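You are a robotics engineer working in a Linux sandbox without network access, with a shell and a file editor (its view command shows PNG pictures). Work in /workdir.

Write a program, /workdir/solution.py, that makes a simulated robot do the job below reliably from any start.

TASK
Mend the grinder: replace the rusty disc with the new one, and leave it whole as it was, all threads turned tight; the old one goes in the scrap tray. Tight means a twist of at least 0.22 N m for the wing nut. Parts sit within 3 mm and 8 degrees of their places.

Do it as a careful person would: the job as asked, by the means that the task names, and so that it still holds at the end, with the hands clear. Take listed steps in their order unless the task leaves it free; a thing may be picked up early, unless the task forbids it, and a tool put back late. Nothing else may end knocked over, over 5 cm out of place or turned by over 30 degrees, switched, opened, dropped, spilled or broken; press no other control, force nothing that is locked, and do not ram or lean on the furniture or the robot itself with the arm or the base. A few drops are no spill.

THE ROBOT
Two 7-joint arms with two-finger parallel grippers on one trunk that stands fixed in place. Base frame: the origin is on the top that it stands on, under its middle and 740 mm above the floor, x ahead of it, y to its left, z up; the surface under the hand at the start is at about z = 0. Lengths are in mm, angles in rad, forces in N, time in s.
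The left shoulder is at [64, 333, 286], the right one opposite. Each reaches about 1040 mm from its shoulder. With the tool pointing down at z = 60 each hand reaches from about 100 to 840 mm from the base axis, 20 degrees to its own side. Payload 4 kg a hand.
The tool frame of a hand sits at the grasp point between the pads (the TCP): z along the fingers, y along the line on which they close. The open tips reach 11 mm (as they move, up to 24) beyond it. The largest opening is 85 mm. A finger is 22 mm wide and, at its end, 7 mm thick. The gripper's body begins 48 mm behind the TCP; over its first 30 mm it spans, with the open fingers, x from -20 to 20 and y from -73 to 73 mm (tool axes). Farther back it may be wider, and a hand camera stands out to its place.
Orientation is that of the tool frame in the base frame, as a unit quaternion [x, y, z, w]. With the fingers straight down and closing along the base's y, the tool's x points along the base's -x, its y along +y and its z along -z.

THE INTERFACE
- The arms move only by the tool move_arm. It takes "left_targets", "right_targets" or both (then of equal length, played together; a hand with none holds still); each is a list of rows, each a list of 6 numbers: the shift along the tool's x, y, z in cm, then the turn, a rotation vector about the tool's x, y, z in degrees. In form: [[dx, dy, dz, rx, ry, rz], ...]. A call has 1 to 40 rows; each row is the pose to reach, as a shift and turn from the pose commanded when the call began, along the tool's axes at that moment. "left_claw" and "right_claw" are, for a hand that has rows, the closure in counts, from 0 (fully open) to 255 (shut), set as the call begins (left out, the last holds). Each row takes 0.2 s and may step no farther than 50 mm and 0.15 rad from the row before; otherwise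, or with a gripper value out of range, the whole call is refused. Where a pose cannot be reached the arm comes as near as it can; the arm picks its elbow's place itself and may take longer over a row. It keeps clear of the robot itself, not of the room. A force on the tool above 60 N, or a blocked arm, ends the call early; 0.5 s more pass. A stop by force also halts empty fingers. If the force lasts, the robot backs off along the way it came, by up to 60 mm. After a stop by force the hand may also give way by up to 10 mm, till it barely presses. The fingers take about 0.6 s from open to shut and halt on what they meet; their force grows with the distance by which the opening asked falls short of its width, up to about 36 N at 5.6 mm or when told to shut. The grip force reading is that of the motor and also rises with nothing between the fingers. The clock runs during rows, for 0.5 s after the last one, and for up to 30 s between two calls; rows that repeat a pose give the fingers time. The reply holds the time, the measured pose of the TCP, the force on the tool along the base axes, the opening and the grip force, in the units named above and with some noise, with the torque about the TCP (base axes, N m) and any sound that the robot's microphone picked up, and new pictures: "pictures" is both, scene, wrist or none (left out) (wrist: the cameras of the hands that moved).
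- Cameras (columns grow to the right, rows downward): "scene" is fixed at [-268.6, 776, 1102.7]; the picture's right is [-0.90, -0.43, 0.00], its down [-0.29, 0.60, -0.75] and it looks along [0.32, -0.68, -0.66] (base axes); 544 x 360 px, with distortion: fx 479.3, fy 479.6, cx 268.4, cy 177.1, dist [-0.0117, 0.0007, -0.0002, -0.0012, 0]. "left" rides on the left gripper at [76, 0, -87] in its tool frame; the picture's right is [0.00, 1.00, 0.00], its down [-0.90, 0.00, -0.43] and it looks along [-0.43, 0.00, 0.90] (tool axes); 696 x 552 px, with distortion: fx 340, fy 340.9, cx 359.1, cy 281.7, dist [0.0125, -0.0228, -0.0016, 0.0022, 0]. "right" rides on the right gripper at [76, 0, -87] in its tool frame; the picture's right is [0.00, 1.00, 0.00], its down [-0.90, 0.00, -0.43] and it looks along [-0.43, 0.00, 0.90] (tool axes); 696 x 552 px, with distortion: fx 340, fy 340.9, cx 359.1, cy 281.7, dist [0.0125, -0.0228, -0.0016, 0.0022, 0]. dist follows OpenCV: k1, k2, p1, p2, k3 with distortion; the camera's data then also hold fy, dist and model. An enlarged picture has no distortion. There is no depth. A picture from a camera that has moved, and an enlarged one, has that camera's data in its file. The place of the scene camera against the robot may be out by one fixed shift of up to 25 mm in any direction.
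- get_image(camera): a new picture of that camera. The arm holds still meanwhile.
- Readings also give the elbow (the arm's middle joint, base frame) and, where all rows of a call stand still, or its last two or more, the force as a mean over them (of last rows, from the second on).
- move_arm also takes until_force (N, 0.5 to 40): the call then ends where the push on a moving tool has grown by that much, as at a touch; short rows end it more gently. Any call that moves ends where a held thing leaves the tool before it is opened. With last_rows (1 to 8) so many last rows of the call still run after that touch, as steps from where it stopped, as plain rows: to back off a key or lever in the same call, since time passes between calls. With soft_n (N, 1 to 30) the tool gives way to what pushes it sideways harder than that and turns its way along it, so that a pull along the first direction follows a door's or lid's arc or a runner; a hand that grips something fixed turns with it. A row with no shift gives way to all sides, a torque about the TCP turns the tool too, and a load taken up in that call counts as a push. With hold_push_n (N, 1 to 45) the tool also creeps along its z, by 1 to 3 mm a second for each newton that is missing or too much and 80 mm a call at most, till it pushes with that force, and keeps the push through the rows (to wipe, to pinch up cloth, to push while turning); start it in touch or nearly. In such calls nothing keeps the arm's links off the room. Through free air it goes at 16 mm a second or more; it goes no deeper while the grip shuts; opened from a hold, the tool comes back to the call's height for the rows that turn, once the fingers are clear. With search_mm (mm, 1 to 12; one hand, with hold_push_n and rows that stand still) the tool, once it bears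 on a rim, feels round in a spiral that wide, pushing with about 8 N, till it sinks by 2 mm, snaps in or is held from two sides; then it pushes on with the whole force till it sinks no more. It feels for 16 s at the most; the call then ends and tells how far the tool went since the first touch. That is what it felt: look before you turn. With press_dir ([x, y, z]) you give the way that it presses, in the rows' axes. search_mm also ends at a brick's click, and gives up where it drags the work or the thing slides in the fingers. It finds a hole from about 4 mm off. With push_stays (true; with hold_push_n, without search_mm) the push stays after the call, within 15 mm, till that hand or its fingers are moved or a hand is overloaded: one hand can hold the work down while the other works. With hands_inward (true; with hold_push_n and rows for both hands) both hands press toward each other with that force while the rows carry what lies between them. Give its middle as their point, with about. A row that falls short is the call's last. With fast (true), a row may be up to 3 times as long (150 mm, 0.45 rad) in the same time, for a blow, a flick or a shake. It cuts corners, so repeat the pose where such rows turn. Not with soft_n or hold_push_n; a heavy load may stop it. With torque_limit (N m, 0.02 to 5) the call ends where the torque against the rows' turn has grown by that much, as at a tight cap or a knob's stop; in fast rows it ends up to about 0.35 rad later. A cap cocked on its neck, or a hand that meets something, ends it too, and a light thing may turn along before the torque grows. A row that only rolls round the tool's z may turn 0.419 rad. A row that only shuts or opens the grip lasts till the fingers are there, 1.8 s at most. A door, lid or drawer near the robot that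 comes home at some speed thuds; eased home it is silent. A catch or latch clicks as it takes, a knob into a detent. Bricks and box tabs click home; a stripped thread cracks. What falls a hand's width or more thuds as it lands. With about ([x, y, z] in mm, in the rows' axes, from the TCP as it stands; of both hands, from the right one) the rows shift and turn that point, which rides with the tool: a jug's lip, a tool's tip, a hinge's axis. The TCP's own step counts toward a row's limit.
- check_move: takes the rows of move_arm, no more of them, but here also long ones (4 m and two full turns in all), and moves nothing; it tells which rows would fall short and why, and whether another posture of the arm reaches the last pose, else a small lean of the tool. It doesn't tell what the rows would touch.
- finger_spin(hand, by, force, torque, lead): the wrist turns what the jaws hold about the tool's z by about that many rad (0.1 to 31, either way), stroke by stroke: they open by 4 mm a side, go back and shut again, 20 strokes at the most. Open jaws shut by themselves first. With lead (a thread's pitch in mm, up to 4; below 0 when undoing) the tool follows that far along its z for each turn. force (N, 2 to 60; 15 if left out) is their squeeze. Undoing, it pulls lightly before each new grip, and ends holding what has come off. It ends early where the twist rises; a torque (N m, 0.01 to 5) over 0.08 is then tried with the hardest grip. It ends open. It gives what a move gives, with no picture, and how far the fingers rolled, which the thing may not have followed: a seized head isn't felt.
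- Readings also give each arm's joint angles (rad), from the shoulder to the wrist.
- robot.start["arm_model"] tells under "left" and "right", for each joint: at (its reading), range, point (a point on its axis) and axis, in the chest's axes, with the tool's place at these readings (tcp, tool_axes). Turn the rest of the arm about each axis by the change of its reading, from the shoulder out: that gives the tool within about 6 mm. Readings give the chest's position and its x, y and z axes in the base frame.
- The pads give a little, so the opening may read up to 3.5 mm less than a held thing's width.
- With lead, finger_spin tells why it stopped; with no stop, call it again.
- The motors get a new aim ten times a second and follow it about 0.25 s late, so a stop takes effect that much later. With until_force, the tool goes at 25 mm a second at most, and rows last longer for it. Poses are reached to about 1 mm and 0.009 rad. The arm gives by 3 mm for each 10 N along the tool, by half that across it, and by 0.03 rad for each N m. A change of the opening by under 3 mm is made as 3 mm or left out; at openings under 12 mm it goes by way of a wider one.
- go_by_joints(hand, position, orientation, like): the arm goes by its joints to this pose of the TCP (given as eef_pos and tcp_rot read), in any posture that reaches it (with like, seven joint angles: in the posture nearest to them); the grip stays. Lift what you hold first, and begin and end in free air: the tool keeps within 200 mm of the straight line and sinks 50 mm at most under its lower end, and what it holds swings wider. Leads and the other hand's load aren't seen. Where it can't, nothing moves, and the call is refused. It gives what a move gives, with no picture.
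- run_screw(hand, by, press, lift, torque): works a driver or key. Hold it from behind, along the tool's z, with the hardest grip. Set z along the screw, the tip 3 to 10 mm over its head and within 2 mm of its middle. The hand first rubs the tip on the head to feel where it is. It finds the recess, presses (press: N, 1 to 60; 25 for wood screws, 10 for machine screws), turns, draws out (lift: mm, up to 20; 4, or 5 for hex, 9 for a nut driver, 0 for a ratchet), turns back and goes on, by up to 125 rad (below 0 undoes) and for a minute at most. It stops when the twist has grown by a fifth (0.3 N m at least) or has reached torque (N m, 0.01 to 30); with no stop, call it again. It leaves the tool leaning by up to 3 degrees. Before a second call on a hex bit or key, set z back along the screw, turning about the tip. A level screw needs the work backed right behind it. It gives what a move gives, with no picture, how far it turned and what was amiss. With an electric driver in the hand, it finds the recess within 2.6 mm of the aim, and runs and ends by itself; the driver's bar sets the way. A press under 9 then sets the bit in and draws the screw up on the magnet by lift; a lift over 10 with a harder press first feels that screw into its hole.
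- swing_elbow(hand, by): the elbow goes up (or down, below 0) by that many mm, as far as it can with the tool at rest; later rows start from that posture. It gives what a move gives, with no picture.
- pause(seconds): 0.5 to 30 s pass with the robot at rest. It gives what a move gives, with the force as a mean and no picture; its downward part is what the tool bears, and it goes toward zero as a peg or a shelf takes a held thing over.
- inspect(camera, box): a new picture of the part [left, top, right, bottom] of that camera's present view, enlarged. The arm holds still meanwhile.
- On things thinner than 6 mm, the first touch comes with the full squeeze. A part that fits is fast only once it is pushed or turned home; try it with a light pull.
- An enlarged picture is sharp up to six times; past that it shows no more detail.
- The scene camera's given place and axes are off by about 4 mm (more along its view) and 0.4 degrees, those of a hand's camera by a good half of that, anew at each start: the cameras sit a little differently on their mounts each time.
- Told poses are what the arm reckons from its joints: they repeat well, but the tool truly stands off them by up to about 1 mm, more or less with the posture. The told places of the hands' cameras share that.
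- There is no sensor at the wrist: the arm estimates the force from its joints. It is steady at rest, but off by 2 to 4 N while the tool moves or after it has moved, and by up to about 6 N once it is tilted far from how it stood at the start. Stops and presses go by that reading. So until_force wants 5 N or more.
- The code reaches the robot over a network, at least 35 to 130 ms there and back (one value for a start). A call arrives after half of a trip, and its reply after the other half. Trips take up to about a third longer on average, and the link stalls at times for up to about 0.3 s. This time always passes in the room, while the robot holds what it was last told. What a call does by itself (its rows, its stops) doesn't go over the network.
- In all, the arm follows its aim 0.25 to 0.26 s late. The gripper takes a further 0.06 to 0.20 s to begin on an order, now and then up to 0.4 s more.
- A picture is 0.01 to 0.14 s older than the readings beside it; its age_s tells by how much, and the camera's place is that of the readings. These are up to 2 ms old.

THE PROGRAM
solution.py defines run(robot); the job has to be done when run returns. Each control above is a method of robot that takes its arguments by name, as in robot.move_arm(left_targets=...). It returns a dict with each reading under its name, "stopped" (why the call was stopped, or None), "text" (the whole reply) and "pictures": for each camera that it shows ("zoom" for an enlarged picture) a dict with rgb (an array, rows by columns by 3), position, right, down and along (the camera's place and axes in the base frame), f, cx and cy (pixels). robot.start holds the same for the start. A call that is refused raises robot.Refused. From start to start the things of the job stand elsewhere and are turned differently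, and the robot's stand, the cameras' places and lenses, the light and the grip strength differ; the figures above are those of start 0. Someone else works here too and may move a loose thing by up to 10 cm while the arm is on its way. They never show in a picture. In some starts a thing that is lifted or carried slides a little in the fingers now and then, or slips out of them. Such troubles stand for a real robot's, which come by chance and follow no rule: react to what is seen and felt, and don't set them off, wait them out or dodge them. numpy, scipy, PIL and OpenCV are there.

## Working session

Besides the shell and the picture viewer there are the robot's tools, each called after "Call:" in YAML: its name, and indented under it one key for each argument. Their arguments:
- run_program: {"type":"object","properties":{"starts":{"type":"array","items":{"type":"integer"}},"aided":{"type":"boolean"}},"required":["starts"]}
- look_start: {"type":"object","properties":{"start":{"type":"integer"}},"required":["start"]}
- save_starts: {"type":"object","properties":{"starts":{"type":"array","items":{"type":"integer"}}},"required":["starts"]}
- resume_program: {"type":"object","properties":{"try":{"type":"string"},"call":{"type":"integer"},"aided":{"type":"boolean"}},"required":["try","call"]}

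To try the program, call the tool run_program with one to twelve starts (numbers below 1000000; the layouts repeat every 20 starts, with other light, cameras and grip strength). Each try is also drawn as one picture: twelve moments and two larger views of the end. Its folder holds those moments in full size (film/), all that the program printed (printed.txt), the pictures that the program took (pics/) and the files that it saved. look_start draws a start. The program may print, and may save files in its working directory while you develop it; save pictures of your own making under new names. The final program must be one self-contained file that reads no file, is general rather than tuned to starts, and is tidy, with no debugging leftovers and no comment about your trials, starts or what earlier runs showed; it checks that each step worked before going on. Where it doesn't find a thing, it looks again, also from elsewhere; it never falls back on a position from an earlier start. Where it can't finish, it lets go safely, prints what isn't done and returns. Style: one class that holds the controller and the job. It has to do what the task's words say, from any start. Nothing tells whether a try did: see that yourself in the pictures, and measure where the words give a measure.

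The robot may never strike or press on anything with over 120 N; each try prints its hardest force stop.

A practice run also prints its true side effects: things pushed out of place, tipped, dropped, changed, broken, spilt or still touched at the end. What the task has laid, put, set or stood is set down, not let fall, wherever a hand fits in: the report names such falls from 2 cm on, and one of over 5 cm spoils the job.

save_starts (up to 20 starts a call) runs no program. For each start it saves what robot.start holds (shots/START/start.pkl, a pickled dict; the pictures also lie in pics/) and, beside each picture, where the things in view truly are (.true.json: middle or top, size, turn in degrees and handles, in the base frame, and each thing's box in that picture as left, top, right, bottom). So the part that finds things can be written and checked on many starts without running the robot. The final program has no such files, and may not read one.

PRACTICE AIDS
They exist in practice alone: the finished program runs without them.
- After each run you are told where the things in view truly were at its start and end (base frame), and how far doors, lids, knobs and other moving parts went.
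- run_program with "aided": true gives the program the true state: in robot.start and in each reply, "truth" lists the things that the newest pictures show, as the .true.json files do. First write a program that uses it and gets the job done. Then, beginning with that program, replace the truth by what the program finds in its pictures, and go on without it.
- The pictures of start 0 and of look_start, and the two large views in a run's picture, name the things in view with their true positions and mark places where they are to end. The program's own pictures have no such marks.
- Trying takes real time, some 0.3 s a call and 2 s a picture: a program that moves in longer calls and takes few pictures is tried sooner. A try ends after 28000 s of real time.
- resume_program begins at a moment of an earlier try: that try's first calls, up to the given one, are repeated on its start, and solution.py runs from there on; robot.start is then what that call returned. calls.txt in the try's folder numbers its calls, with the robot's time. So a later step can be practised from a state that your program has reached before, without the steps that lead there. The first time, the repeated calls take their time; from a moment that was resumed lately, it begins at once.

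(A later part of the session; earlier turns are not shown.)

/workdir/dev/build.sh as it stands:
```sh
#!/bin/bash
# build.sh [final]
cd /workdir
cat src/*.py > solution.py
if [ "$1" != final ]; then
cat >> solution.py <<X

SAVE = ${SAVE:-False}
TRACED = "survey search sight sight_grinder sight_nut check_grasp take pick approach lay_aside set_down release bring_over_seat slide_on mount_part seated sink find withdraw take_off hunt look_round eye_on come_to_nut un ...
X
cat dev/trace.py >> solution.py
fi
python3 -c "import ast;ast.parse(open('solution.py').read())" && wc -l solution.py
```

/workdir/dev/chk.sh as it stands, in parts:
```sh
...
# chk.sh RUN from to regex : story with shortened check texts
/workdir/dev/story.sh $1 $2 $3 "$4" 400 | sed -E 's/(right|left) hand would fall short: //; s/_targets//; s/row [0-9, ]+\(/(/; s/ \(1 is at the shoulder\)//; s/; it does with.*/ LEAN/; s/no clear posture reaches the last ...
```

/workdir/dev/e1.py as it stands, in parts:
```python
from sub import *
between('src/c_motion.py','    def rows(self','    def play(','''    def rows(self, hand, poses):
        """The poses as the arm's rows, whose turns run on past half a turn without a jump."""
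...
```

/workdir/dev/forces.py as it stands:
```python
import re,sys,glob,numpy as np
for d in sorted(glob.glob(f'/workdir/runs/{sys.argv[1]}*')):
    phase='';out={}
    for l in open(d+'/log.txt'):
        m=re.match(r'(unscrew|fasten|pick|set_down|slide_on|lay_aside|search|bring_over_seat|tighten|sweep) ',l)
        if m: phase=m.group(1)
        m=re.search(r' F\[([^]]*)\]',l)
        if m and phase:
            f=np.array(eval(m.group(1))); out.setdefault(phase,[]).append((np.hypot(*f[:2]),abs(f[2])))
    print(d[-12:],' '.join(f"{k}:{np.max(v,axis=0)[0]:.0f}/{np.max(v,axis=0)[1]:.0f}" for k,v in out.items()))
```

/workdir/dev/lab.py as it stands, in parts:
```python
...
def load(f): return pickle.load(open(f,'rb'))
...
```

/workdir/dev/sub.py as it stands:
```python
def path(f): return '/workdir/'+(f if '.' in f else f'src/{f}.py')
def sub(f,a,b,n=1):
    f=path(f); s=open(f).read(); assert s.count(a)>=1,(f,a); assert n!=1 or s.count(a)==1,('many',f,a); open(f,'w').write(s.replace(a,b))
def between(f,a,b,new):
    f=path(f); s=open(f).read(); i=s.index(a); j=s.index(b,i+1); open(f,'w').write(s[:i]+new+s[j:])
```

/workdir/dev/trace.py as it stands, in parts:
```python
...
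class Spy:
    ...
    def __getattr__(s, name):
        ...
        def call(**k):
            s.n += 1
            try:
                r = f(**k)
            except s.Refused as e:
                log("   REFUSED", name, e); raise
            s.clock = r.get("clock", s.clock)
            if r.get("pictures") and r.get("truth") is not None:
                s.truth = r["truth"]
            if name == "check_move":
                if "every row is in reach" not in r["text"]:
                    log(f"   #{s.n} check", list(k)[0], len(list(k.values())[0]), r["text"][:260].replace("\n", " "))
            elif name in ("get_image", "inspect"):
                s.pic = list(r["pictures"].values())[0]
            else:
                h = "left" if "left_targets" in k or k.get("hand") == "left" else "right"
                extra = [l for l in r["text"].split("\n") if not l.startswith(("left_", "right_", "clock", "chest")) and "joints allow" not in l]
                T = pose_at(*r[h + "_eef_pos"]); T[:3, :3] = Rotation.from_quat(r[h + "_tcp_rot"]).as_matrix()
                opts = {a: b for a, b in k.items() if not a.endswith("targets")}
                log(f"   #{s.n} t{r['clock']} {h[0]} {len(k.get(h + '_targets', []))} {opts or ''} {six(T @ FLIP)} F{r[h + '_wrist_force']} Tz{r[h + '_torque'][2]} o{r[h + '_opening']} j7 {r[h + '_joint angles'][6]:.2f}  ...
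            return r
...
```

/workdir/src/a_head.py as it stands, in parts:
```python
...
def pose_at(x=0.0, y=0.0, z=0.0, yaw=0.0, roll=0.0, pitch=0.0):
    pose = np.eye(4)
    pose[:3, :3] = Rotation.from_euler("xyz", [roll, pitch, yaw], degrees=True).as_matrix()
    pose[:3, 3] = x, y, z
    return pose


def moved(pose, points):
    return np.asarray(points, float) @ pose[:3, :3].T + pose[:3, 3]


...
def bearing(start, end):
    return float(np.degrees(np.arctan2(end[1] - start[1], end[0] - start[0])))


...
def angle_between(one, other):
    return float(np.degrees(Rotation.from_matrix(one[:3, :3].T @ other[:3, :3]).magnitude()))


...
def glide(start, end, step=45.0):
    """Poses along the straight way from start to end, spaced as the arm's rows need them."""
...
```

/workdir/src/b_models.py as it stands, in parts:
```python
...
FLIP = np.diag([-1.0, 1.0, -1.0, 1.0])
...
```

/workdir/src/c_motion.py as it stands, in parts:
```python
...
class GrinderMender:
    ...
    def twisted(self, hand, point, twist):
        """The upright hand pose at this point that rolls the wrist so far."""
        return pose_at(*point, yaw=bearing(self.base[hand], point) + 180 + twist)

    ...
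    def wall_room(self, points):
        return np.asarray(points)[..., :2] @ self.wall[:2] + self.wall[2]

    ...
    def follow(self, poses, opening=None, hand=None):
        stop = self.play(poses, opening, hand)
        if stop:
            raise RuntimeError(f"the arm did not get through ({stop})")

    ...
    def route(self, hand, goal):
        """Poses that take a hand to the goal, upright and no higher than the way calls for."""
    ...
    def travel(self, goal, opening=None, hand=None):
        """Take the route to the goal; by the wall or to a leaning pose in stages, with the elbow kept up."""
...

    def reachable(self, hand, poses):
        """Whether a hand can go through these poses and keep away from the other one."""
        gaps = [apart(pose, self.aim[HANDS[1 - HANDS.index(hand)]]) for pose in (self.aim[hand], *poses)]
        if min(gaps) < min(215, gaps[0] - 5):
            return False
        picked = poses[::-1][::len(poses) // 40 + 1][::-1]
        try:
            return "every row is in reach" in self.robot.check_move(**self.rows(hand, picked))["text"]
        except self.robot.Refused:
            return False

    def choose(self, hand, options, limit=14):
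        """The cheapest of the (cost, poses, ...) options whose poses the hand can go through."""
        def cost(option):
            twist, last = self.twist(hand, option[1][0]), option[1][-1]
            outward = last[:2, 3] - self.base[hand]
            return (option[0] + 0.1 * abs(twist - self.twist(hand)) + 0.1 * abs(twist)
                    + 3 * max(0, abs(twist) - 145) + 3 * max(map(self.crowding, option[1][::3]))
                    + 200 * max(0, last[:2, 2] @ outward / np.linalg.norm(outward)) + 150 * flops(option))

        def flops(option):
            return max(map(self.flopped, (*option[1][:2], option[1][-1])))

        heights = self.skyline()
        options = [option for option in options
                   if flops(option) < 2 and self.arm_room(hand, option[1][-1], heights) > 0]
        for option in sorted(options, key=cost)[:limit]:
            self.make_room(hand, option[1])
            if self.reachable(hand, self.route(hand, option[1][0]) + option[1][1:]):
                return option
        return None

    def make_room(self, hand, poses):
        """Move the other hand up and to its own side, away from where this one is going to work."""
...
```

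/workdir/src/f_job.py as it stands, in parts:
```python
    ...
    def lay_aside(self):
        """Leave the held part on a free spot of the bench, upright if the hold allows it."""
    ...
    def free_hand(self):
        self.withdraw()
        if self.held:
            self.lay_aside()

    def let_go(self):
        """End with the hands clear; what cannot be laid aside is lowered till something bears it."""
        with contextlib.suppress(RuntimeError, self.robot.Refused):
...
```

```bash
cd /workdir && cat > /tmp/edit3.py <<'EOF'
import sys; sys.path.insert(0, "dev")
from sub import sub, between
sub('c_motion', '''    def reachable(self, hand, poses):''', '''    def unwind(self, hand):
        """Turn an arm's shoulder back if it has gone round, as it may while the elbow passes over it."""
        def station(angle, radius):
            return self.twisted(hand, moved(pose_at(*base, yaw=angle), [radius, 0, 550 - radius / 2]), twist)

        if abs(self.state[f"{hand}_joint angles"][2]) < 1.6:
            return
        base, twist = self.base[hand], np.clip(self.twist(hand), -120, 120)
        now = bearing(base, self.aim[hand][:2, 3])
        for angle in sorted(np.sign(base[1]) * np.arange(-45, 136, 15), key=lambda angle: abs(angle - now)):
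            start = station(angle, 345)
            if self.wall_room(start[:2, 3]) > 200 and self.reachable(hand, self.route(hand, start)):
                self.travel(start, hand=hand)
                break
        else:
            return
        for radius in (265, 300, 345):
            first, _, third, fourth, _, *last = self.state[f"{hand}_joint angles"]
            goal = station(angle, radius)
            if abs(third) < 0.6:
                break
            try:
                self.state = self.robot.go_by_joints(
                    hand=hand, position=goal[:3, 3].tolist(),
                    orientation=Rotation.from_matrix((goal @ FLIP)[:3, :3]).as_quat().tolist(),
                    like=[first - third, (radius - 300) / 400, 0, fourth, 0, *last])
                self.aim[hand] = goal
            except self.robot.Refused:
                self.follow(glide(self.aim[hand], goal), hand=hand)

    def reachable(self, hand, poses):''')
sub('c_motion', '''        for option in sorted(options, key=cost)[:limit]:
            self.make_room(hand, option[1])
            if self.reachable(hand, self.route(hand, option[1][0]) + option[1][1:]):
                return option
        return None
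''', '''        if options and not self.held:
            self.unwind(hand)
        costs = np.array([cost(option) for option in options])
        for _ in range(min(limit, len(options))):
            best = costs.argmin()
            poses = options[best][1]
            self.make_room(hand, poses)
            if self.reachable(hand, self.route(hand, poses[0]) + poses[1:]):
                return options[best]
            costs += [40 * (angle_between(poses[-1], option[1][-1]) < 20) for option in options]
            costs[best] = np.inf
        return None
''')
sub('f_job', '''        if self.held:
            self.lay_aside()

    def let_go''', '''        if self.held:
            self.unwind(self.hand)
            self.lay_aside()

    def let_go''')
sub('dev/trace.py', """j7 {r[h + '_joint angles'][6]:.2f} el""", """j7 {r[h + '_joint angles'][6]:.2f} j3 {r[h + '_joint angles'][2]:.1f} {'' if name == 'move_arm' else name} el""")
EOF
python3 /tmp/edit3.py && dev/build.sh && python3 -c "
import pickle,numpy as np
print(np.round([[pickle.load(open(f'shots/{s}/start.pkl','rb'))[h+'_joint angles'][2] for s in range(20)] for h in ('left','right')],1))"
```

```text
2228 solution.py
[[ 0.2  0.1  0.1 -0.  -0.4  0.  -0.2 -0.9 -0.3 -0.3 -0.2 -0.2 -0.1 -0.
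  -0.3 -0.1  0.  -0.2  0.3 -0.4]
 [-0.3 -0.1  0.8  0.   1.4 -0.2  0.8  1.1  0.8  0.7  1.1  0.8 -1.9  1.1
   0.  -0.   1.3 -0.9  0.   0.9]]
```

Call:
run_program:
  starts: [200,201,202,203,204,205,206,207,208,209]
  aided: true

```text
start 200: the program ran to its end; ended at 1184 s after 712 calls; force stops 0; side effects: none; picture: runs/034_start200/film.png
truly, at the start (base frame, mm): new disc middle [250.0, 1.0, 14.0], turned 76.0 degrees; pressure bridge middle [276.0, -290.0, 153.0], turned 135.0 degrees; wing nut middle [327.0, -341.0, 152.0], turned 135.0 degrees; wing nut middle [225.0, -239.0, 152.0], turned 135.0 degrees; rusty disc middle [276.0, -290.0, 114.0], turned 135.0 degrees; scrap tray top [470.0, -458.0, 4.0], turned 121.0 degrees; scrap tray middle [470.0, -458.0, 20.0], turned 121.0 degrees
truly, at the end (base frame, mm): new disc middle [276.0, -290.0, 114.0], turned 45.0 degrees; pressure bridge middle [275.0, -290.0, 153.0], turned -45.0 degrees; wing nut middle [327.0, -341.0, 152.0], turned 47.0 degrees; wing nut middle [225.0, -239.0, 152.0], turned -143.0 degrees; rusty disc middle [471.0, -457.0, 18.0], turned 101.0 degrees; scrap tray top [470.0, -458.0, 4.0], turned 121.0 degrees; scrap tray middle [470.0, -458.0, 20.0], turned 121.0 degrees
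Trouble: the bridge slipped out of the fingers.
Trouble: the bridge slipped out of the fingers.
The grinder is mended.
t 1184.1 calls 712 real 1394

start 201: the program ran to its end; ended at 962 s after 445 calls; force stops 0; side effects: none; picture: runs/034_start201/film.png
truly, at the start (base frame, mm): new disc middle [299.0, -436.0, 14.0], turned -5.0 degrees; pressure bridge middle [260.0, -200.0, 153.0], turned -90.0 degrees; wing nut middle [260.0, -128.0, 152.0], turned -90.0 degrees; wing nut middle [260.0, -272.0, 152.0], turned -90.0 degrees; rusty disc middle [260.0, -200.0, 114.0], turned -90.0 degrees; scrap tray top [181.0, 36.0, 4.0], turned -57.0 degrees; scrap tray middle [181.0, 36.0, 20.0], turned -57.0 degrees; leaflet middle [527.0, -554.0, 133.0], turned -93.0 degrees; scrubbing brush middle [610.0, 104.0, 42.0], turned -84.0 degrees
truly, at the end (base frame, mm): new disc middle [260.0, -200.0, 114.0], turned 90.0 degrees; pressure bridge middle [260.0, -200.0, 153.0], turned -90.0 degrees; wing nut middle [260.0, -128.0, 152.0], turned -86.0 degrees; wing nut middle [260.0, -272.0, 152.0], turned -101.0 degrees; rusty disc middle [182.0, 35.0, 18.0], turned -46.0 degrees; scrap tray top [181.0, 36.0, 4.0], turned -57.0 degrees; scrap tray middle [181.0, 36.0, 20.0], turned -57.0 degrees
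Trouble: the bridge is not where it should be.
The grinder is mended.
t 961.7 calls 445 real 1209

start 202: the program ran to its end; ended at 1050 s after 537 calls; force stops 0; side effects: none; picture: runs/034_start202/film.png
truly, at the start (base frame, mm): new disc middle [307.0, -292.0, 14.0], turned 21.0 degrees; pressure bridge middle [219.0, -64.0, 153.0], turned -45.0 degrees; wing nut middle [168.0, -13.0, 152.0], turned -45.0 degrees; wing nut middle [270.0, -115.0, 152.0], turned -45.0 degrees; rusty disc middle [219.0, -64.0, 114.0], turned -45.0 degrees; scrap tray top [97.0, 132.0, 4.0], turned -33.0 degrees; leaflet middle [611.0, -164.0, 133.0], turned -64.0 degrees
truly, at the end (base frame, mm): new disc middle [219.0, -63.0, 114.0], turned -135.0 degrees; pressure bridge middle [219.0, -63.0, 153.0], turned -45.0 degrees; wing nut middle [168.0, -13.0, 152.0], turned 77.0 degrees; wing nut middle [270.0, -115.0, 152.0], turned -75.0 degrees; rusty disc middle [96.0, 131.0, 18.0], turned -34.0 degrees; scrap tray top [97.0, 132.0, 4.0], turned -33.0 degrees; scrap tray middle [97.0, 132.0, 20.0], turned -33.0 degrees
Trouble: the new disc slipped out of the fingers.
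The grinder is mended.
t 1049.8 calls 537 real 1258

start 203: the program ran to its end; ended at 933 s after 463 calls; force stops 0; side effects: none; picture: runs/034_start203/film.png
truly, at the start (base frame, mm): new disc middle [180.0, 195.0, 14.0], turned 142.0 degrees; pressure bridge middle [361.0, 276.0, 153.0], turned -135.0 degrees; wing nut middle [412.0, 327.0, 152.0], turned -135.0 degrees; wing nut middle [310.0, 225.0, 152.0], turned -135.0 degrees; rusty disc middle [361.0, 276.0, 114.0], turned -135.0 degrees; scrap tray top [530.0, 448.0, 4.0], turned -114.0 degrees; leaflet middle [237.0, -75.0, 133.0], turned -143.0 degrees
truly, at the end (base frame, mm): new disc middle [361.0, 275.0, 114.0], turned 135.0 degrees; pressure bridge middle [361.0, 276.0, 153.0], turned -135.0 degrees; wing nut middle [412.0, 327.0, 152.0], turned -133.0 degrees; wing nut middle [310.0, 225.0, 152.0], turned 32.0 degrees; rusty disc middle [531.0, 448.0, 18.0], turned -105.0 degrees; scrap tray top [530.0, 448.0, 4.0], turned -114.0 degrees; scrap tray middle [530.0, 448.0, 20.0], turned -114.0 degrees
The grinder is mended.
t 932.5 calls 463 real 1156

start 204: the program ran to its end; ended at 933 s after 472 calls; force stops 0; side effects: none; picture: runs/034_start204/film.png
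truly, at the start (base frame, mm): new disc middle [334.0, -234.0, 14.0], turned -76.0 degrees; pressure bridge middle [290.0, -64.0, 153.0], turned -45.0 degrees; wing nut middle [239.0, -13.0, 152.0], turned -45.0 degrees; wing nut middle [341.0, -115.0, 152.0], turned -45.0 degrees; rusty disc middle [290.0, -64.0, 114.0], turned -45.0 degrees; scrap tray top [143.0, 133.0, 4.0], turned -33.0 degrees
truly, at the end (base frame, mm): new disc middle [290.0, -64.0, 114.0], turned -45.0 degrees; pressure bridge middle [290.0, -63.0, 153.0], turned -45.0 degrees; wing nut middle [239.0, -13.0, 152.0], turned -70.0 degrees; wing nut middle [341.0, -115.0, 152.0], turned 78.0 degrees; rusty disc middle [143.0, 133.0, 18.0], turned -10.0 degrees; scrap tray top [143.0, 133.0, 4.0], turned -33.0 degrees; scrap tray middle [143.0, 133.0, 20.0], turned -33.0 degrees
Trouble: there is no free spot for the bridge.
The grinder is mended.
t 933.3 calls 472 real 1200

start 205: the program ran to its end; ended at 962 s after 455 calls; force stops 0; side effects: none; picture: runs/034_start205/film.png
truly, at the start (base frame, mm): new disc middle [352.0, -439.0, 14.0], turned -156.0 degrees; pressure bridge middle [360.0, -250.0, 153.0], turned -90.0 degrees; wing nut middle [360.0, -178.0, 152.0], turned -90.0 degrees; wing nut middle [360.0, -322.0, 152.0], turned -90.0 degrees; rusty disc middle [360.0, -250.0, 114.0], turned -90.0 degrees; scrap tray top [218.0, -100.0, 4.0], turned -117.0 degrees; leaflet middle [638.0, -580.0, 133.0], turned -95.0 degrees; scrubbing brush middle [710.0, 54.0, 42.0], turned -84.0 degrees; scrap tray middle [218.0, -100.0, 20.0], turned -117.0 degrees
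truly, at the end (base frame, mm): new disc middle [360.0, -250.0, 114.0], turned -89.0 degrees; pressure bridge middle [360.0, -250.0, 153.0], turned -90.0 degrees; wing nut middle [360.0, -178.0, 152.0], turned -101.0 degrees; wing nut middle [360.0, -322.0, 152.0], turned -118.0 degrees; rusty disc middle [219.0, -100.0, 18.0], turned -64.0 degrees; scrap tray top [218.0, -100.0, 4.0], turned -117.0 degrees; scrap tray middle [218.0, -100.0, 20.0], turned -117.0 degrees
Trouble: there is no free spot for the bridge.
The grinder is mended.
t 962.3 calls 455 real 1180

start 206: the program ran to its end; ended at 910 s after 433 calls; force stops 0; side effects: none; picture: runs/034_start206/film.png
truly, at the start (base frame, mm): new disc middle [442.0, -208.0, 14.0], turned 7.0 degrees; pressure bridge middle [290.0, -64.0, 153.0], turned -45.0 degrees; wing nut middle [239.0, -13.0, 152.0], turned -45.0 degrees; wing nut middle [341.0, -115.0, 152.0], turned -45.0 degrees; rusty disc middle [290.0, -64.0, 114.0], turned -45.0 degrees; scrap tray top [102.0, 104.0, 4.0], turned -47.0 degrees; leaflet middle [661.0, -106.0, 133.0], turned -33.0 degrees
truly, at the end (base frame, mm): new disc middle [290.0, -64.0, 114.0], turned 45.0 degrees; pressure bridge middle [290.0, -64.0, 153.0], turned -45.0 degrees; wing nut middle [239.0, -13.0, 152.0], turned -67.0 degrees; wing nut middle [341.0, -115.0, 152.0], turned 100.0 degrees; rusty disc middle [101.0, 103.0, 18.0], turned -4.0 degrees; scrap tray top [102.0, 104.0, 4.0], turned -47.0 degrees; scrap tray middle [102.0, 104.0, 20.0], turned -47.0 degrees; noodle bowl middle [106.0, 559.0, 43.0], turned -45.0 degrees
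The grinder is mended.
t 910.1 calls 433 real 1119

start 207: the program ran to its end; ended at 1125 s after 552 calls; force stops 0; side effects: none; picture: runs/034_start207/film.png
truly, at the start (base frame, mm): new disc middle [260.0, -316.0, 14.0], turned 72.0 degrees; pressure bridge middle [219.0, -64.0, 153.0], turned -45.0 degrees; wing nut middle [168.0, -13.0, 152.0], turned -45.0 degrees; wing nut middle [270.0, -115.0, 152.0], turned -45.0 degrees; rusty disc middle [219.0, -64.0, 114.0], turned -45.0 degrees; scrap tray top [93.0, 125.0, 4.0], turned -42.0 degrees; leaflet middle [592.0, -97.0, 133.0], turned -33.0 degrees
truly, at the end (base frame, mm): new disc middle [219.0, -63.0, 114.0], turned 45.0 degrees; pressure bridge middle [219.0, -65.0, 153.0], turned 135.0 degrees; wing nut middle [270.0, -115.0, 152.0], turned 75.0 degrees; wing nut middle [168.0, -13.0, 152.0], turned -104.0 degrees; rusty disc middle [92.0, 124.0, 18.0], turned -32.0 degrees; scrap tray top [93.0, 125.0, 4.0], turned -42.0 degrees; scrap tray middle [93.0, 125.0, 20.0], turned -42.0 degrees
Trouble: the bridge slipped out of the fingers.
Trouble: the first wing nut is not where it should be.
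Trouble: the second wing nut is not where it should be.
The grinder is mended.
t 1125.3 calls 552 real 1375

start 208: the program ran to its end; ended at 945 s after 452 calls; force stops 0; side effects: none; picture: runs/034_start208/film.png
truly, at the start (base frame, mm): new disc middle [61.0, -199.0, 14.0], turned -88.0 degrees; pressure bridge middle [260.0, -50.0, 153.0], turned -90.0 degrees; wing nut middle [260.0, 22.0, 152.0], turned -90.0 degrees; wing nut middle [260.0, -122.0, 152.0], turned -90.0 degrees; rusty disc middle [260.0, -50.0, 114.0], turned -90.0 degrees; scrap tray top [206.0, 196.0, 4.0], turned -98.0 degrees; leaflet middle [463.0, -483.0, 133.0], turned -103.0 degrees; scrubbing brush middle [610.0, 254.0, 42.0], turned -84.0 degrees; scrap tray middle [206.0, 196.0, 20.0], turned -98.0 degrees
truly, at the end (base frame, mm): new disc middle [260.0, -50.0, 114.0], turned -90.0 degrees; pressure bridge middle [261.0, -50.0, 153.0], turned -90.0 degrees; wing nut middle [260.0, 22.0, 152.0], turned -10.0 degrees; wing nut middle [260.0, -122.0, 152.0], turned -12.0 degrees; rusty disc middle [205.0, 196.0, 18.0], turned -76.0 degrees; scrap tray top [206.0, 196.0, 4.0], turned -98.0 degrees; scrap tray middle [206.0, 196.0, 20.0], turned -98.0 degrees
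The grinder is mended.
t 944.7 calls 452 real 1158

start 209: the program ran to its end; ended at 930 s after 437 calls; force stops 0; side effects: none; picture: runs/034_start209/film.png
truly, at the start (base frame, mm): new disc middle [249.0, -244.0, 14.0], turned -38.0 degrees; pressure bridge middle [260.0, -50.0, 153.0], turned -90.0 degrees; wing nut middle [260.0, 22.0, 152.0], turned -90.0 degrees; wing nut middle [260.0, -122.0, 152.0], turned -90.0 degrees; rusty disc middle [260.0, -50.0, 114.0], turned -90.0 degrees; scrap tray top [240.0, 183.0, 4.0], turned -124.0 degrees; leaflet middle [448.0, -429.0, 133.0], turned -87.0 degrees; scrap tray middle [240.0, 183.0, 20.0], turned -124.0 degrees
truly, at the end (base frame, mm): new disc middle [260.0, -50.0, 114.0], turned -90.0 degrees; pressure bridge middle [261.0, -50.0, 153.0], turned -90.0 degrees; wing nut middle [260.0, 22.0, 152.0], turned 7.0 degrees; wing nut middle [260.0, -122.0, 152.0], turned 0.0 degrees; rusty disc middle [241.0, 183.0, 18.0], turned -79.0 degrees; scrap tray top [240.0, 183.0, 4.0], turned -124.0 degrees; scrap tray middle [240.0, 183.0, 20.0], turned -124.0 degrees
The grinder is mended.
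t 930.0 calls 437 real 1131
```

```bash
cd /workdir; for s in 200 201 202 203 204 205 206 207 208 209; do f=runs/034_start$s/log.txt; echo -n "$s: joints $(grep -c go_by_joints $f) refused $(grep -c REFUSED $f) checks $(grep -c ' check ' $f) leant $(grep -c leant $f) | max|j3| "; grep -oE " [lr] [0-9]+ .*j3 -?[0-9.]+" $f | awk '{v=$NF<0?-$NF:$NF; if(v>m[$1])m[$1]=v; if(v>1.6)c[$1]++} END{print m["l"],m["r"],"n>1.6",c["l"]+0,c["r"]+0}'; done; python3 dev/forces.py 034 | tail -12; grep -h -B1 "go_by_joints\|REFUSED" runs/034_start20*/log.txt | cut -c1-175 | head -30
```

```text
200: joints 0 refused 0 checks 0 leant 0 | max|j3| 0.7 1.3 n>1.6 0 0
201: joints 0 refused 0 checks 0 leant 0 | max|j3| 1.1 0.9 n>1.6 0 0
202: joints 0 refused 0 checks 24 leant 0 | max|j3| 2.8 1.5 n>1.6 36 0
203: joints 1 refused 0 checks 0 leant 0 | max|j3| 2.5 0.8 n>1.6 64 0
204: joints 0 refused 0 checks 0 leant 0 | max|j3| 1.7 0.9 n>1.6 1 0
205: joints 0 refused 0 checks 0 leant 0 | max|j3| 0.7 0.8 n>1.6 0 0
206: joints 1 refused 0 checks 0 leant 0 | max|j3| 0.7 2.1 n>1.6 0 3
207: joints 0 refused 0 checks 0 leant 0 | max|j3| 0.9 1.6 n>1.6 0 0
208: joints 1 refused 0 checks 0 leant 0 | max|j3| 1.3 2.5 n>1.6 0 4
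209: joints 0 refused 0 checks 0 leant 0 | max|j3| 1.5 1.4 n>1.6 0 0
034_start200 unscrew:3/9 lay_aside:2/4 set_down:3/3 pick:2/5 search:2/3 bring_over_seat:3/6 slide_on:7/9 tighten:2/2
034_start201 unscrew:10/11 lay_aside:1/5 set_down:2/5 pick:3/7 bring_over_seat:3/6 slide_on:9/9 search:2/2 tighten:2/3
034_start202 unscrew:7/8 lay_aside:2/3 set_down:2/3 pick:3/6 bring_over_seat:4/5 search:2/3 slide_on:5/9 tighten:4/5
034_start203 unscrew:8/10 lay_aside:1/4 set_down:2/5 pick:2/6 bring_over_seat:2/6 slide_on:7/8 tighten:2/1
034_start204 unscrew:6/10 lay_aside:5/6 set_down:2/5 pick:3/6 bring_over_seat:2/7 slide_on:5/9 tighten:2/3
034_start205 unscrew:7/9 lay_aside:4/4 set_down:3/4 pick:5/6 bring_over_seat:3/7 slide_on:6/8 tighten:3/3
034_start206 unscrew:4/10 lay_aside:3/3 set_down:3/4 pick:3/6 bring_over_seat:2/6 slide_on:6/8 tighten:3/2
034_start207 unscrew:7/9 lay_aside:2/2 set_down:3/4 pick:3/6 bring_over_seat:3/6 slide_on:5/8 search:2/2 tighten:4/2
034_start208 unscrew:5/8 lay_aside:2/3 set_down:2/4 pick:3/6 bring_over_seat:2/5 slide_on:6/6 tighten:4/1
034_start209 unscrew:4/11 lay_aside:1/4 set_down:2/5 pick:2/6 bring_over_seat:2/5 slide_on:9/7 tighten:2/1
   #101 t231.8 l 13  (359.6 503.2 377.6 | r-0.0 p-0.3 y-163.6) F[0.5, -0.3, 0.6] Tz-0.1 o55.2 j7 0.60 j3 -1.8  el[159, 263, 690] 
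   #102 t237.1 l 0 {'hand': 'left', 'position': [289.59673200287625, 462.4, 417.5], 'orientation': [0.9901741743292397, 0.13983956697375857, 0.0, 0.0], 'like': [-0.89700000000
--
   #18 t30.8 r 3  (393.0 -240.3 377.5 | r-0.3 p0.1 y127.9) F[-0.5, 1.5, -0.7] Tz-0.13 o85.2 j7 -1.22 j3 2.0  el[95, -345, 705] 
   #19 t37.0 r 0 {'hand': 'right', 'position': [315.9703439666031, -261.512953047832, 417.5], 'orientation': [0.8988752607866745, -0.4382045932503309, 0.0, 0.0], 'like': [0.31
--
   #198 t437.7 r 4  (304.1 -574.3 377.7 | r0.1 p-0.1 y77.9) F[2.1, 1.2, 0.5] Tz0.17 o85.1 j7 -0.99 j3 2.4  el[78, -357, 706] 
   #199 t444.8 r 0 {'hand': 'right', 'position': [247.38329701443507, -517.3832970144351, 417.5], 'orientation': [-0.6300341956166619, 0.7765673907354507, 0.0, 0.0], 'like': [
```

```bash
cd /workdir && for s in 204 205; do f=runs/034_start$s/log.txt; n=$(grep -n "no free spot" $f | head -1 | cut -d: -f1); sed -n "$((n-22)),$((n+16))p" $f | grep -v truth | sed -E 's/ F\[[^]]*\] Tz[-0-9.]+//; s/(right|left) hand would fall short: //' | cut -c1-150; echo; done
```

```text
      held at True (290.0 -63.2 159.1 | r0.2 p0.1 y-45.0) grasp (-0.2 0.2 -50.5 | r0.5 p0.0 y0.3)
   #185 t415.4 r 24  (539.2 -261.4 135.5 | r0.1 p-0.1 y143.3) o7.7 j7 -0.73 j3 0.1  el[291, -290, 635] 
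check_grasp t415.4 #186
      #187 support 0.89 at (-0.4 0.3 -50.4 | r0.5 p0.1 y0.3)
      held at True (539.2 -261.9 85.1 | r0.6 p-0.0 y143.6) grasp (-0.4 0.3 -50.4 | r0.5 p0.1 y0.3)
   #189 t418.3 r 6  (518.5 -320.4 135.9 | r0.1 p-0.2 y-179.1) o7.7 j7 -0.06 j3 -0.1  el[278, -344, 645] 
check_grasp t418.3 #190
      #191 support 0.92 at (-0.3 0.2 -50.4 | r0.4 p0.0 y0.2)
      held at True (518.6 -320.7 85.5 | r0.5 p-0.2 y-178.9) grasp (-0.3 0.2 -50.4 | r0.4 p0.0 y0.2)
   #193 t420.9 r 4  (478.3 -380.3 135.5 | r0.2 p-0.1 y173.3) o7.7 j7 -0.03 j3 -0.0  el[250, -365, 660] 
check_grasp t420.9 #194
      #195 support 0.92 at (-0.3 0.2 -50.5 | r0.2 p0.0 y0.2)
      held at True (478.5 -380.7 85.0 | r0.4 p-0.1 y173.5) grasp (-0.3 0.2 -50.5 | r0.2 p0.0 y0.2)
   #197 t423.6 r 4  (438.6 -420.8 136.0 | r0.2 p-0.1 y166.4) o7.7 j7 -0.01 j3 -0.0  el[224, -376, 671] 
check_grasp t423.6 #198
      #199 support 0.91 at (-0.3 0.2 -50.5 | r0.2 p-0.0 y0.2)
      held at True (438.8 -421.2 85.5 | r0.4 p-0.1 y166.6) grasp (-0.3 0.2 -50.5 | r0.2 p-0.0 y0.2)
   #201 t426.4 r 4  (378.6 -439.9 136.3 | r0.2 p-0.1 y161.0) o7.7 j7 0.01 j3 0.0  el[185, -376, 685] 
check_grasp t426.4 #202
      #203 support 0.91 at (-0.3 0.2 -50.5 | r0.1 p-0.0 y0.2)
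      held at True (378.7 -440.4 85.8 | r0.4 p-0.1 y161.2) grasp (-0.3 0.2 -50.5 | r0.1 p-0.0 y0.2)
   #205 t429.0 r 4  (318.1 -440.0 136.3 | r0.1 p-0.1 y156.7) o7.7 j7 0.02 j3 0.1  el[143, -367, 697] 
!! lay_aside: there is no free spot for the bridge
!! take_off: there is no free spot for the bridge
withdraw t429.0 #206
   #207 t434.6 r 24 {'until_force': 22} (318.3 -439.6 196.9 | r0.2 p-0.1 y156.8) o7.7 j7 0.00 j3 0.1  el[93, -348, 705] 
lay_aside t434.6 #207
check_grasp t434.6 #207
      #208 support 0.88 at (-0.3 0.2 -50.5 | r0.1 p-0.0 y0.2)
      held at True (318.4 -440.0 146.4 | r0.3 p-0.1 y157.0) grasp (-0.3 0.2 -50.5 | r0.1 p-0.0 y0.2)
   #210 t437.2 r 4  (317.9 -500.1 136.4 | r0.2 p-0.2 y146.6) o7.7 j7 0.06 j3 0.1  el[158, -386, 691] 
check_grasp t437.2 #211
      #212 support 0.89 at (-0.3 0.2 -50.6 | r0.1 p-0.0 y0.2)
      held at True (317.8 -500.5 85.8 | r0.3 p-0.2 y146.8) grasp (-0.3 0.2 -50.6 | r0.1 p-0.0 y0.2)
   #214 t439.9 r 4  (378.4 -499.8 137.1 | r0.0 p0.0 y151.8) o7.7 j7 0.05 j3 0.1  el[194, -395, 679] 
   #216 t440.9 r 1  (378.3 -499.9 137.2 | r-0.0 p0.1 y151.8) o7.7 j7 0.05 j3 0.1  el[194, -395, 679] 
set_down t440.9 #216 (380.0 -500.0 0.0 | r0.0 p0.0 y152.2)
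check_grasp t440.9 #216
      #217 support 0.90 at (-0.3 0.2 -50.5 | r0.1 p-0.0 y0.2)

      held at True (360.1 -250.1 159.5 | r0.1 p0.2 y-90.0) grasp (-0.5 0.1 -49.5 | r0.1 p0.0 y0.2)
   #181 t435.6 r 22  (179.3 -559.4 135.3 | r0.4 p0.1 y117.6) o7.6 j7 0.18 j3 0.5  el[121, -383, 699] 
check_grasp t435.6 #182
      #183 support 0.90 at (-0.6 0.1 -49.5 | r0.2 p-0.0 y0.2)
      held at True (179.2 -560.2 85.8 | r0.6 p0.0 y117.7) grasp (-0.6 0.1 -49.5 | r0.2 p-0.0 y0.2)
   #185 t438.6 r 4  (219.6 -599.6 134.5 | r0.3 p-0.1 y120.4) o7.6 j7 0.23 j3 0.5  el[157, -411, 687] 
check_grasp t438.6 #186
      #187 support 0.91 at (-0.6 0.1 -49.5 | r0.1 p-0.0 y0.2)
      held at True (219.5 -600.2 85.0 | r0.4 p-0.1 y120.6) grasp (-0.6 0.1 -49.5 | r0.1 p-0.0 y0.2)
   #189 t441.6 r 4  (259.7 -639.5 134.5 | r0.2 p-0.1 y122.8) o7.6 j7 0.25 j3 0.4  el[187, -436, 673] 
check_grasp t441.6 #190
      #191 support 0.91 at (-0.6 0.1 -49.4 | r-0.0 p0.0 y0.2)
      held at True (259.7 -640.0 85.1 | r0.2 p-0.1 y123.0) grasp (-0.6 0.1 -49.4 | r-0.0 p0.0 y0.2)
   #193 t444.5 r 4  (319.4 -639.6 133.9 | r0.2 p-0.2 y129.9) o7.6 j7 0.23 j3 0.4  el[214, -440, 662] 
check_grasp t444.5 #194
      #195 support 0.92 at (-0.6 0.1 -49.4 | r0.2 p0.0 y0.2)
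      held at True (319.5 -640.2 84.5 | r0.4 p-0.1 y130.1) grasp (-0.6 0.1 -49.4 | r0.2 p0.0 y0.2)
   #197 t448.3 r 8  (378.9 -639.9 134.2 | r-0.1 p-0.3 y-179.3) o7.6 j7 0.89 j3 0.2  el[224, -462, 650] 
check_grasp t448.3 #198
      #199 support 0.92 at (-0.7 0.1 -49.3 | r0.1 p0.1 y0.2)
      held at True (379.3 -639.9 84.9 | r-0.1 p-0.3 y-179.2) grasp (-0.7 0.1 -49.3 | r0.1 p0.1 y0.2)
   #201 t452.2 r 8  (359.9 -699.3 134.2 | r0.0 p-0.1 y129.2) o7.6 j7 0.25 j3 0.4  el[249, -474, 633] 
!! lay_aside: there is no free spot for the bridge
!! take_off: there is no free spot for the bridge
withdraw t452.2 #202
   #203 t458.0 r 24 {'until_force': 22} (359.6 -699.7 194.3 | r0.0 p-0.1 y129.3) o7.6 j7 0.21 j3 0.4  el[228, -455, 651] 
lay_aside t458.0 #203
check_grasp t458.0 #203
      #204 support 0.92 at (-0.6 0.1 -49.3 | r-0.0 p0.1 y0.2)
      held at True (359.9 -700.2 145.0 | r0.0 p-0.0 y129.5) grasp (-0.6 0.1 -49.3 | r-0.0 p0.1 y0.2)
   #206 t460.7 r 4  (299.3 -699.8 134.1 | r0.1 p-0.1 y123.1) o7.6 j7 0.27 j3 0.4  el[221, -474, 647] 
check_grasp t460.7 #207
      #208 support 0.92 at (-0.6 0.1 -49.4 | r0.0 p0.0 y0.2)
      held at True (299.5 -700.3 84.7 | r0.1 p-0.1 y123.3) grasp (-0.6 0.1 -49.4 | r0.0 p0.0 y0.2)
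   #210 t463.8 r 5  (198.9 -659.2 135.1 | r0.3 p-0.2 y113.1) o7.6 j7 0.29 j3 0.5  el[170, -448, 675] 
check_grasp t463.8 #211
      #212 support 0.91 at (-0.6 0.1 -49.4 | r0.0 p0.0 y0.2)
      held at True (198.8 -659.7 85.7 | r0.3 p-0.2 y113.3) grasp (-0.6 0.1 -49.4 | r0.0 p0.0 y0.2)
   #214 t466.6 r 4  (159.5 -618.9 135.2 | r0.2 p0.1 y109.2) o7.6 j7 0.27 j3 0.6  el[141, -420, 689] 
```

```bash
cd /workdir && ls runs/034_start204/pics | wc -l; ls runs/034_start204/pics | sed -n 40,70p | tr '\n' ' '; echo; ls runs/034_start205/pics | sed -n 40,70p | tr '\n' ' '; cat dev/tile.py
```

```text
164
187_zoom.png 196_right.json 196_right.png 198_zoom.json 198_zoom.png 204_zoom.json 204_zoom.png 208_zoom.json 208_zoom.png 212_zoom.json 212_zoom.png 217_zoom.json 217_zoom.png 219_zoom.json 219_zoom.png 222_right.json 222_right.png 223_zoom.json 223_zoom.png 226_right.json 226_right.png 227_zoom.json 227_zoom.png 231_right.json 231_right.png 232_zoom.json 232_zoom.png 235_right.json 235_right.png 236_zoom.json 236_zoom.png 
187_zoom.png 190_right.json 190_right.png 192_zoom.json 192_zoom.png 198_zoom.json 198_zoom.png 203_zoom.json 203_zoom.png 208_zoom.json 208_zoom.png 213_zoom.json 213_zoom.png 215_zoom.json 215_zoom.png 218_right.json 218_right.png 219_zoom.json 219_zoom.png 223_right.json 223_right.png 224_zoom.json 224_zoom.png 227_right.json 227_right.png 228_zoom.json 228_zoom.png 231_right.json 231_right.png 232_zoom.json 232_zoom.png import sys
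from PIL import Image, ImageDraw
out=sys.argv[1]; cols=int(sys.argv[2]); W=int(sys.argv[3]); fs=sys.argv[4:]
H=int(W*552/696)
im=Image.new('RGB',(W*cols,H*((len(fs)+cols-1)//cols)))
for i,f in enumerate(fs):
    a=Image.open(f).convert('RGB'); k=min(W/a.width,H/a.height)
    a=a.resize((int(a.width*k),int(a.height*k)),Image.LANCZOS)
    ImageDraw.Draw(a).text((5,5),'/'.join(f.split('/')[-2:]),fill=(255,255,0))
    im.paste(a,((i%cols)*W,(i//cols)*H))
im.save(out)
```

```bash
cd /workdir && cp -r src dev/src_v6 && wc -l src/*.py && ls runs | tail -30
```

```text
   190 src/a_head.py
   111 src/b_models.py
   543 src/c_motion.py
   144 src/d_vision.py
   486 src/e_find.py
   651 src/f_job.py
  2125 total
026_start84
026_start87
026_start88
026_start90
026_start91
026_start94
026_start95
026_start96
027_start87
027_start88
027_start91
027_start97
027_start98
027_start99
028_start91
029_start91
030_start91
031_start91
032_start91
033_start91
034_start200
034_start201
034_start202
034_start203
034_start204
034_start205
034_start206
034_start207
034_start208
034_start209
```

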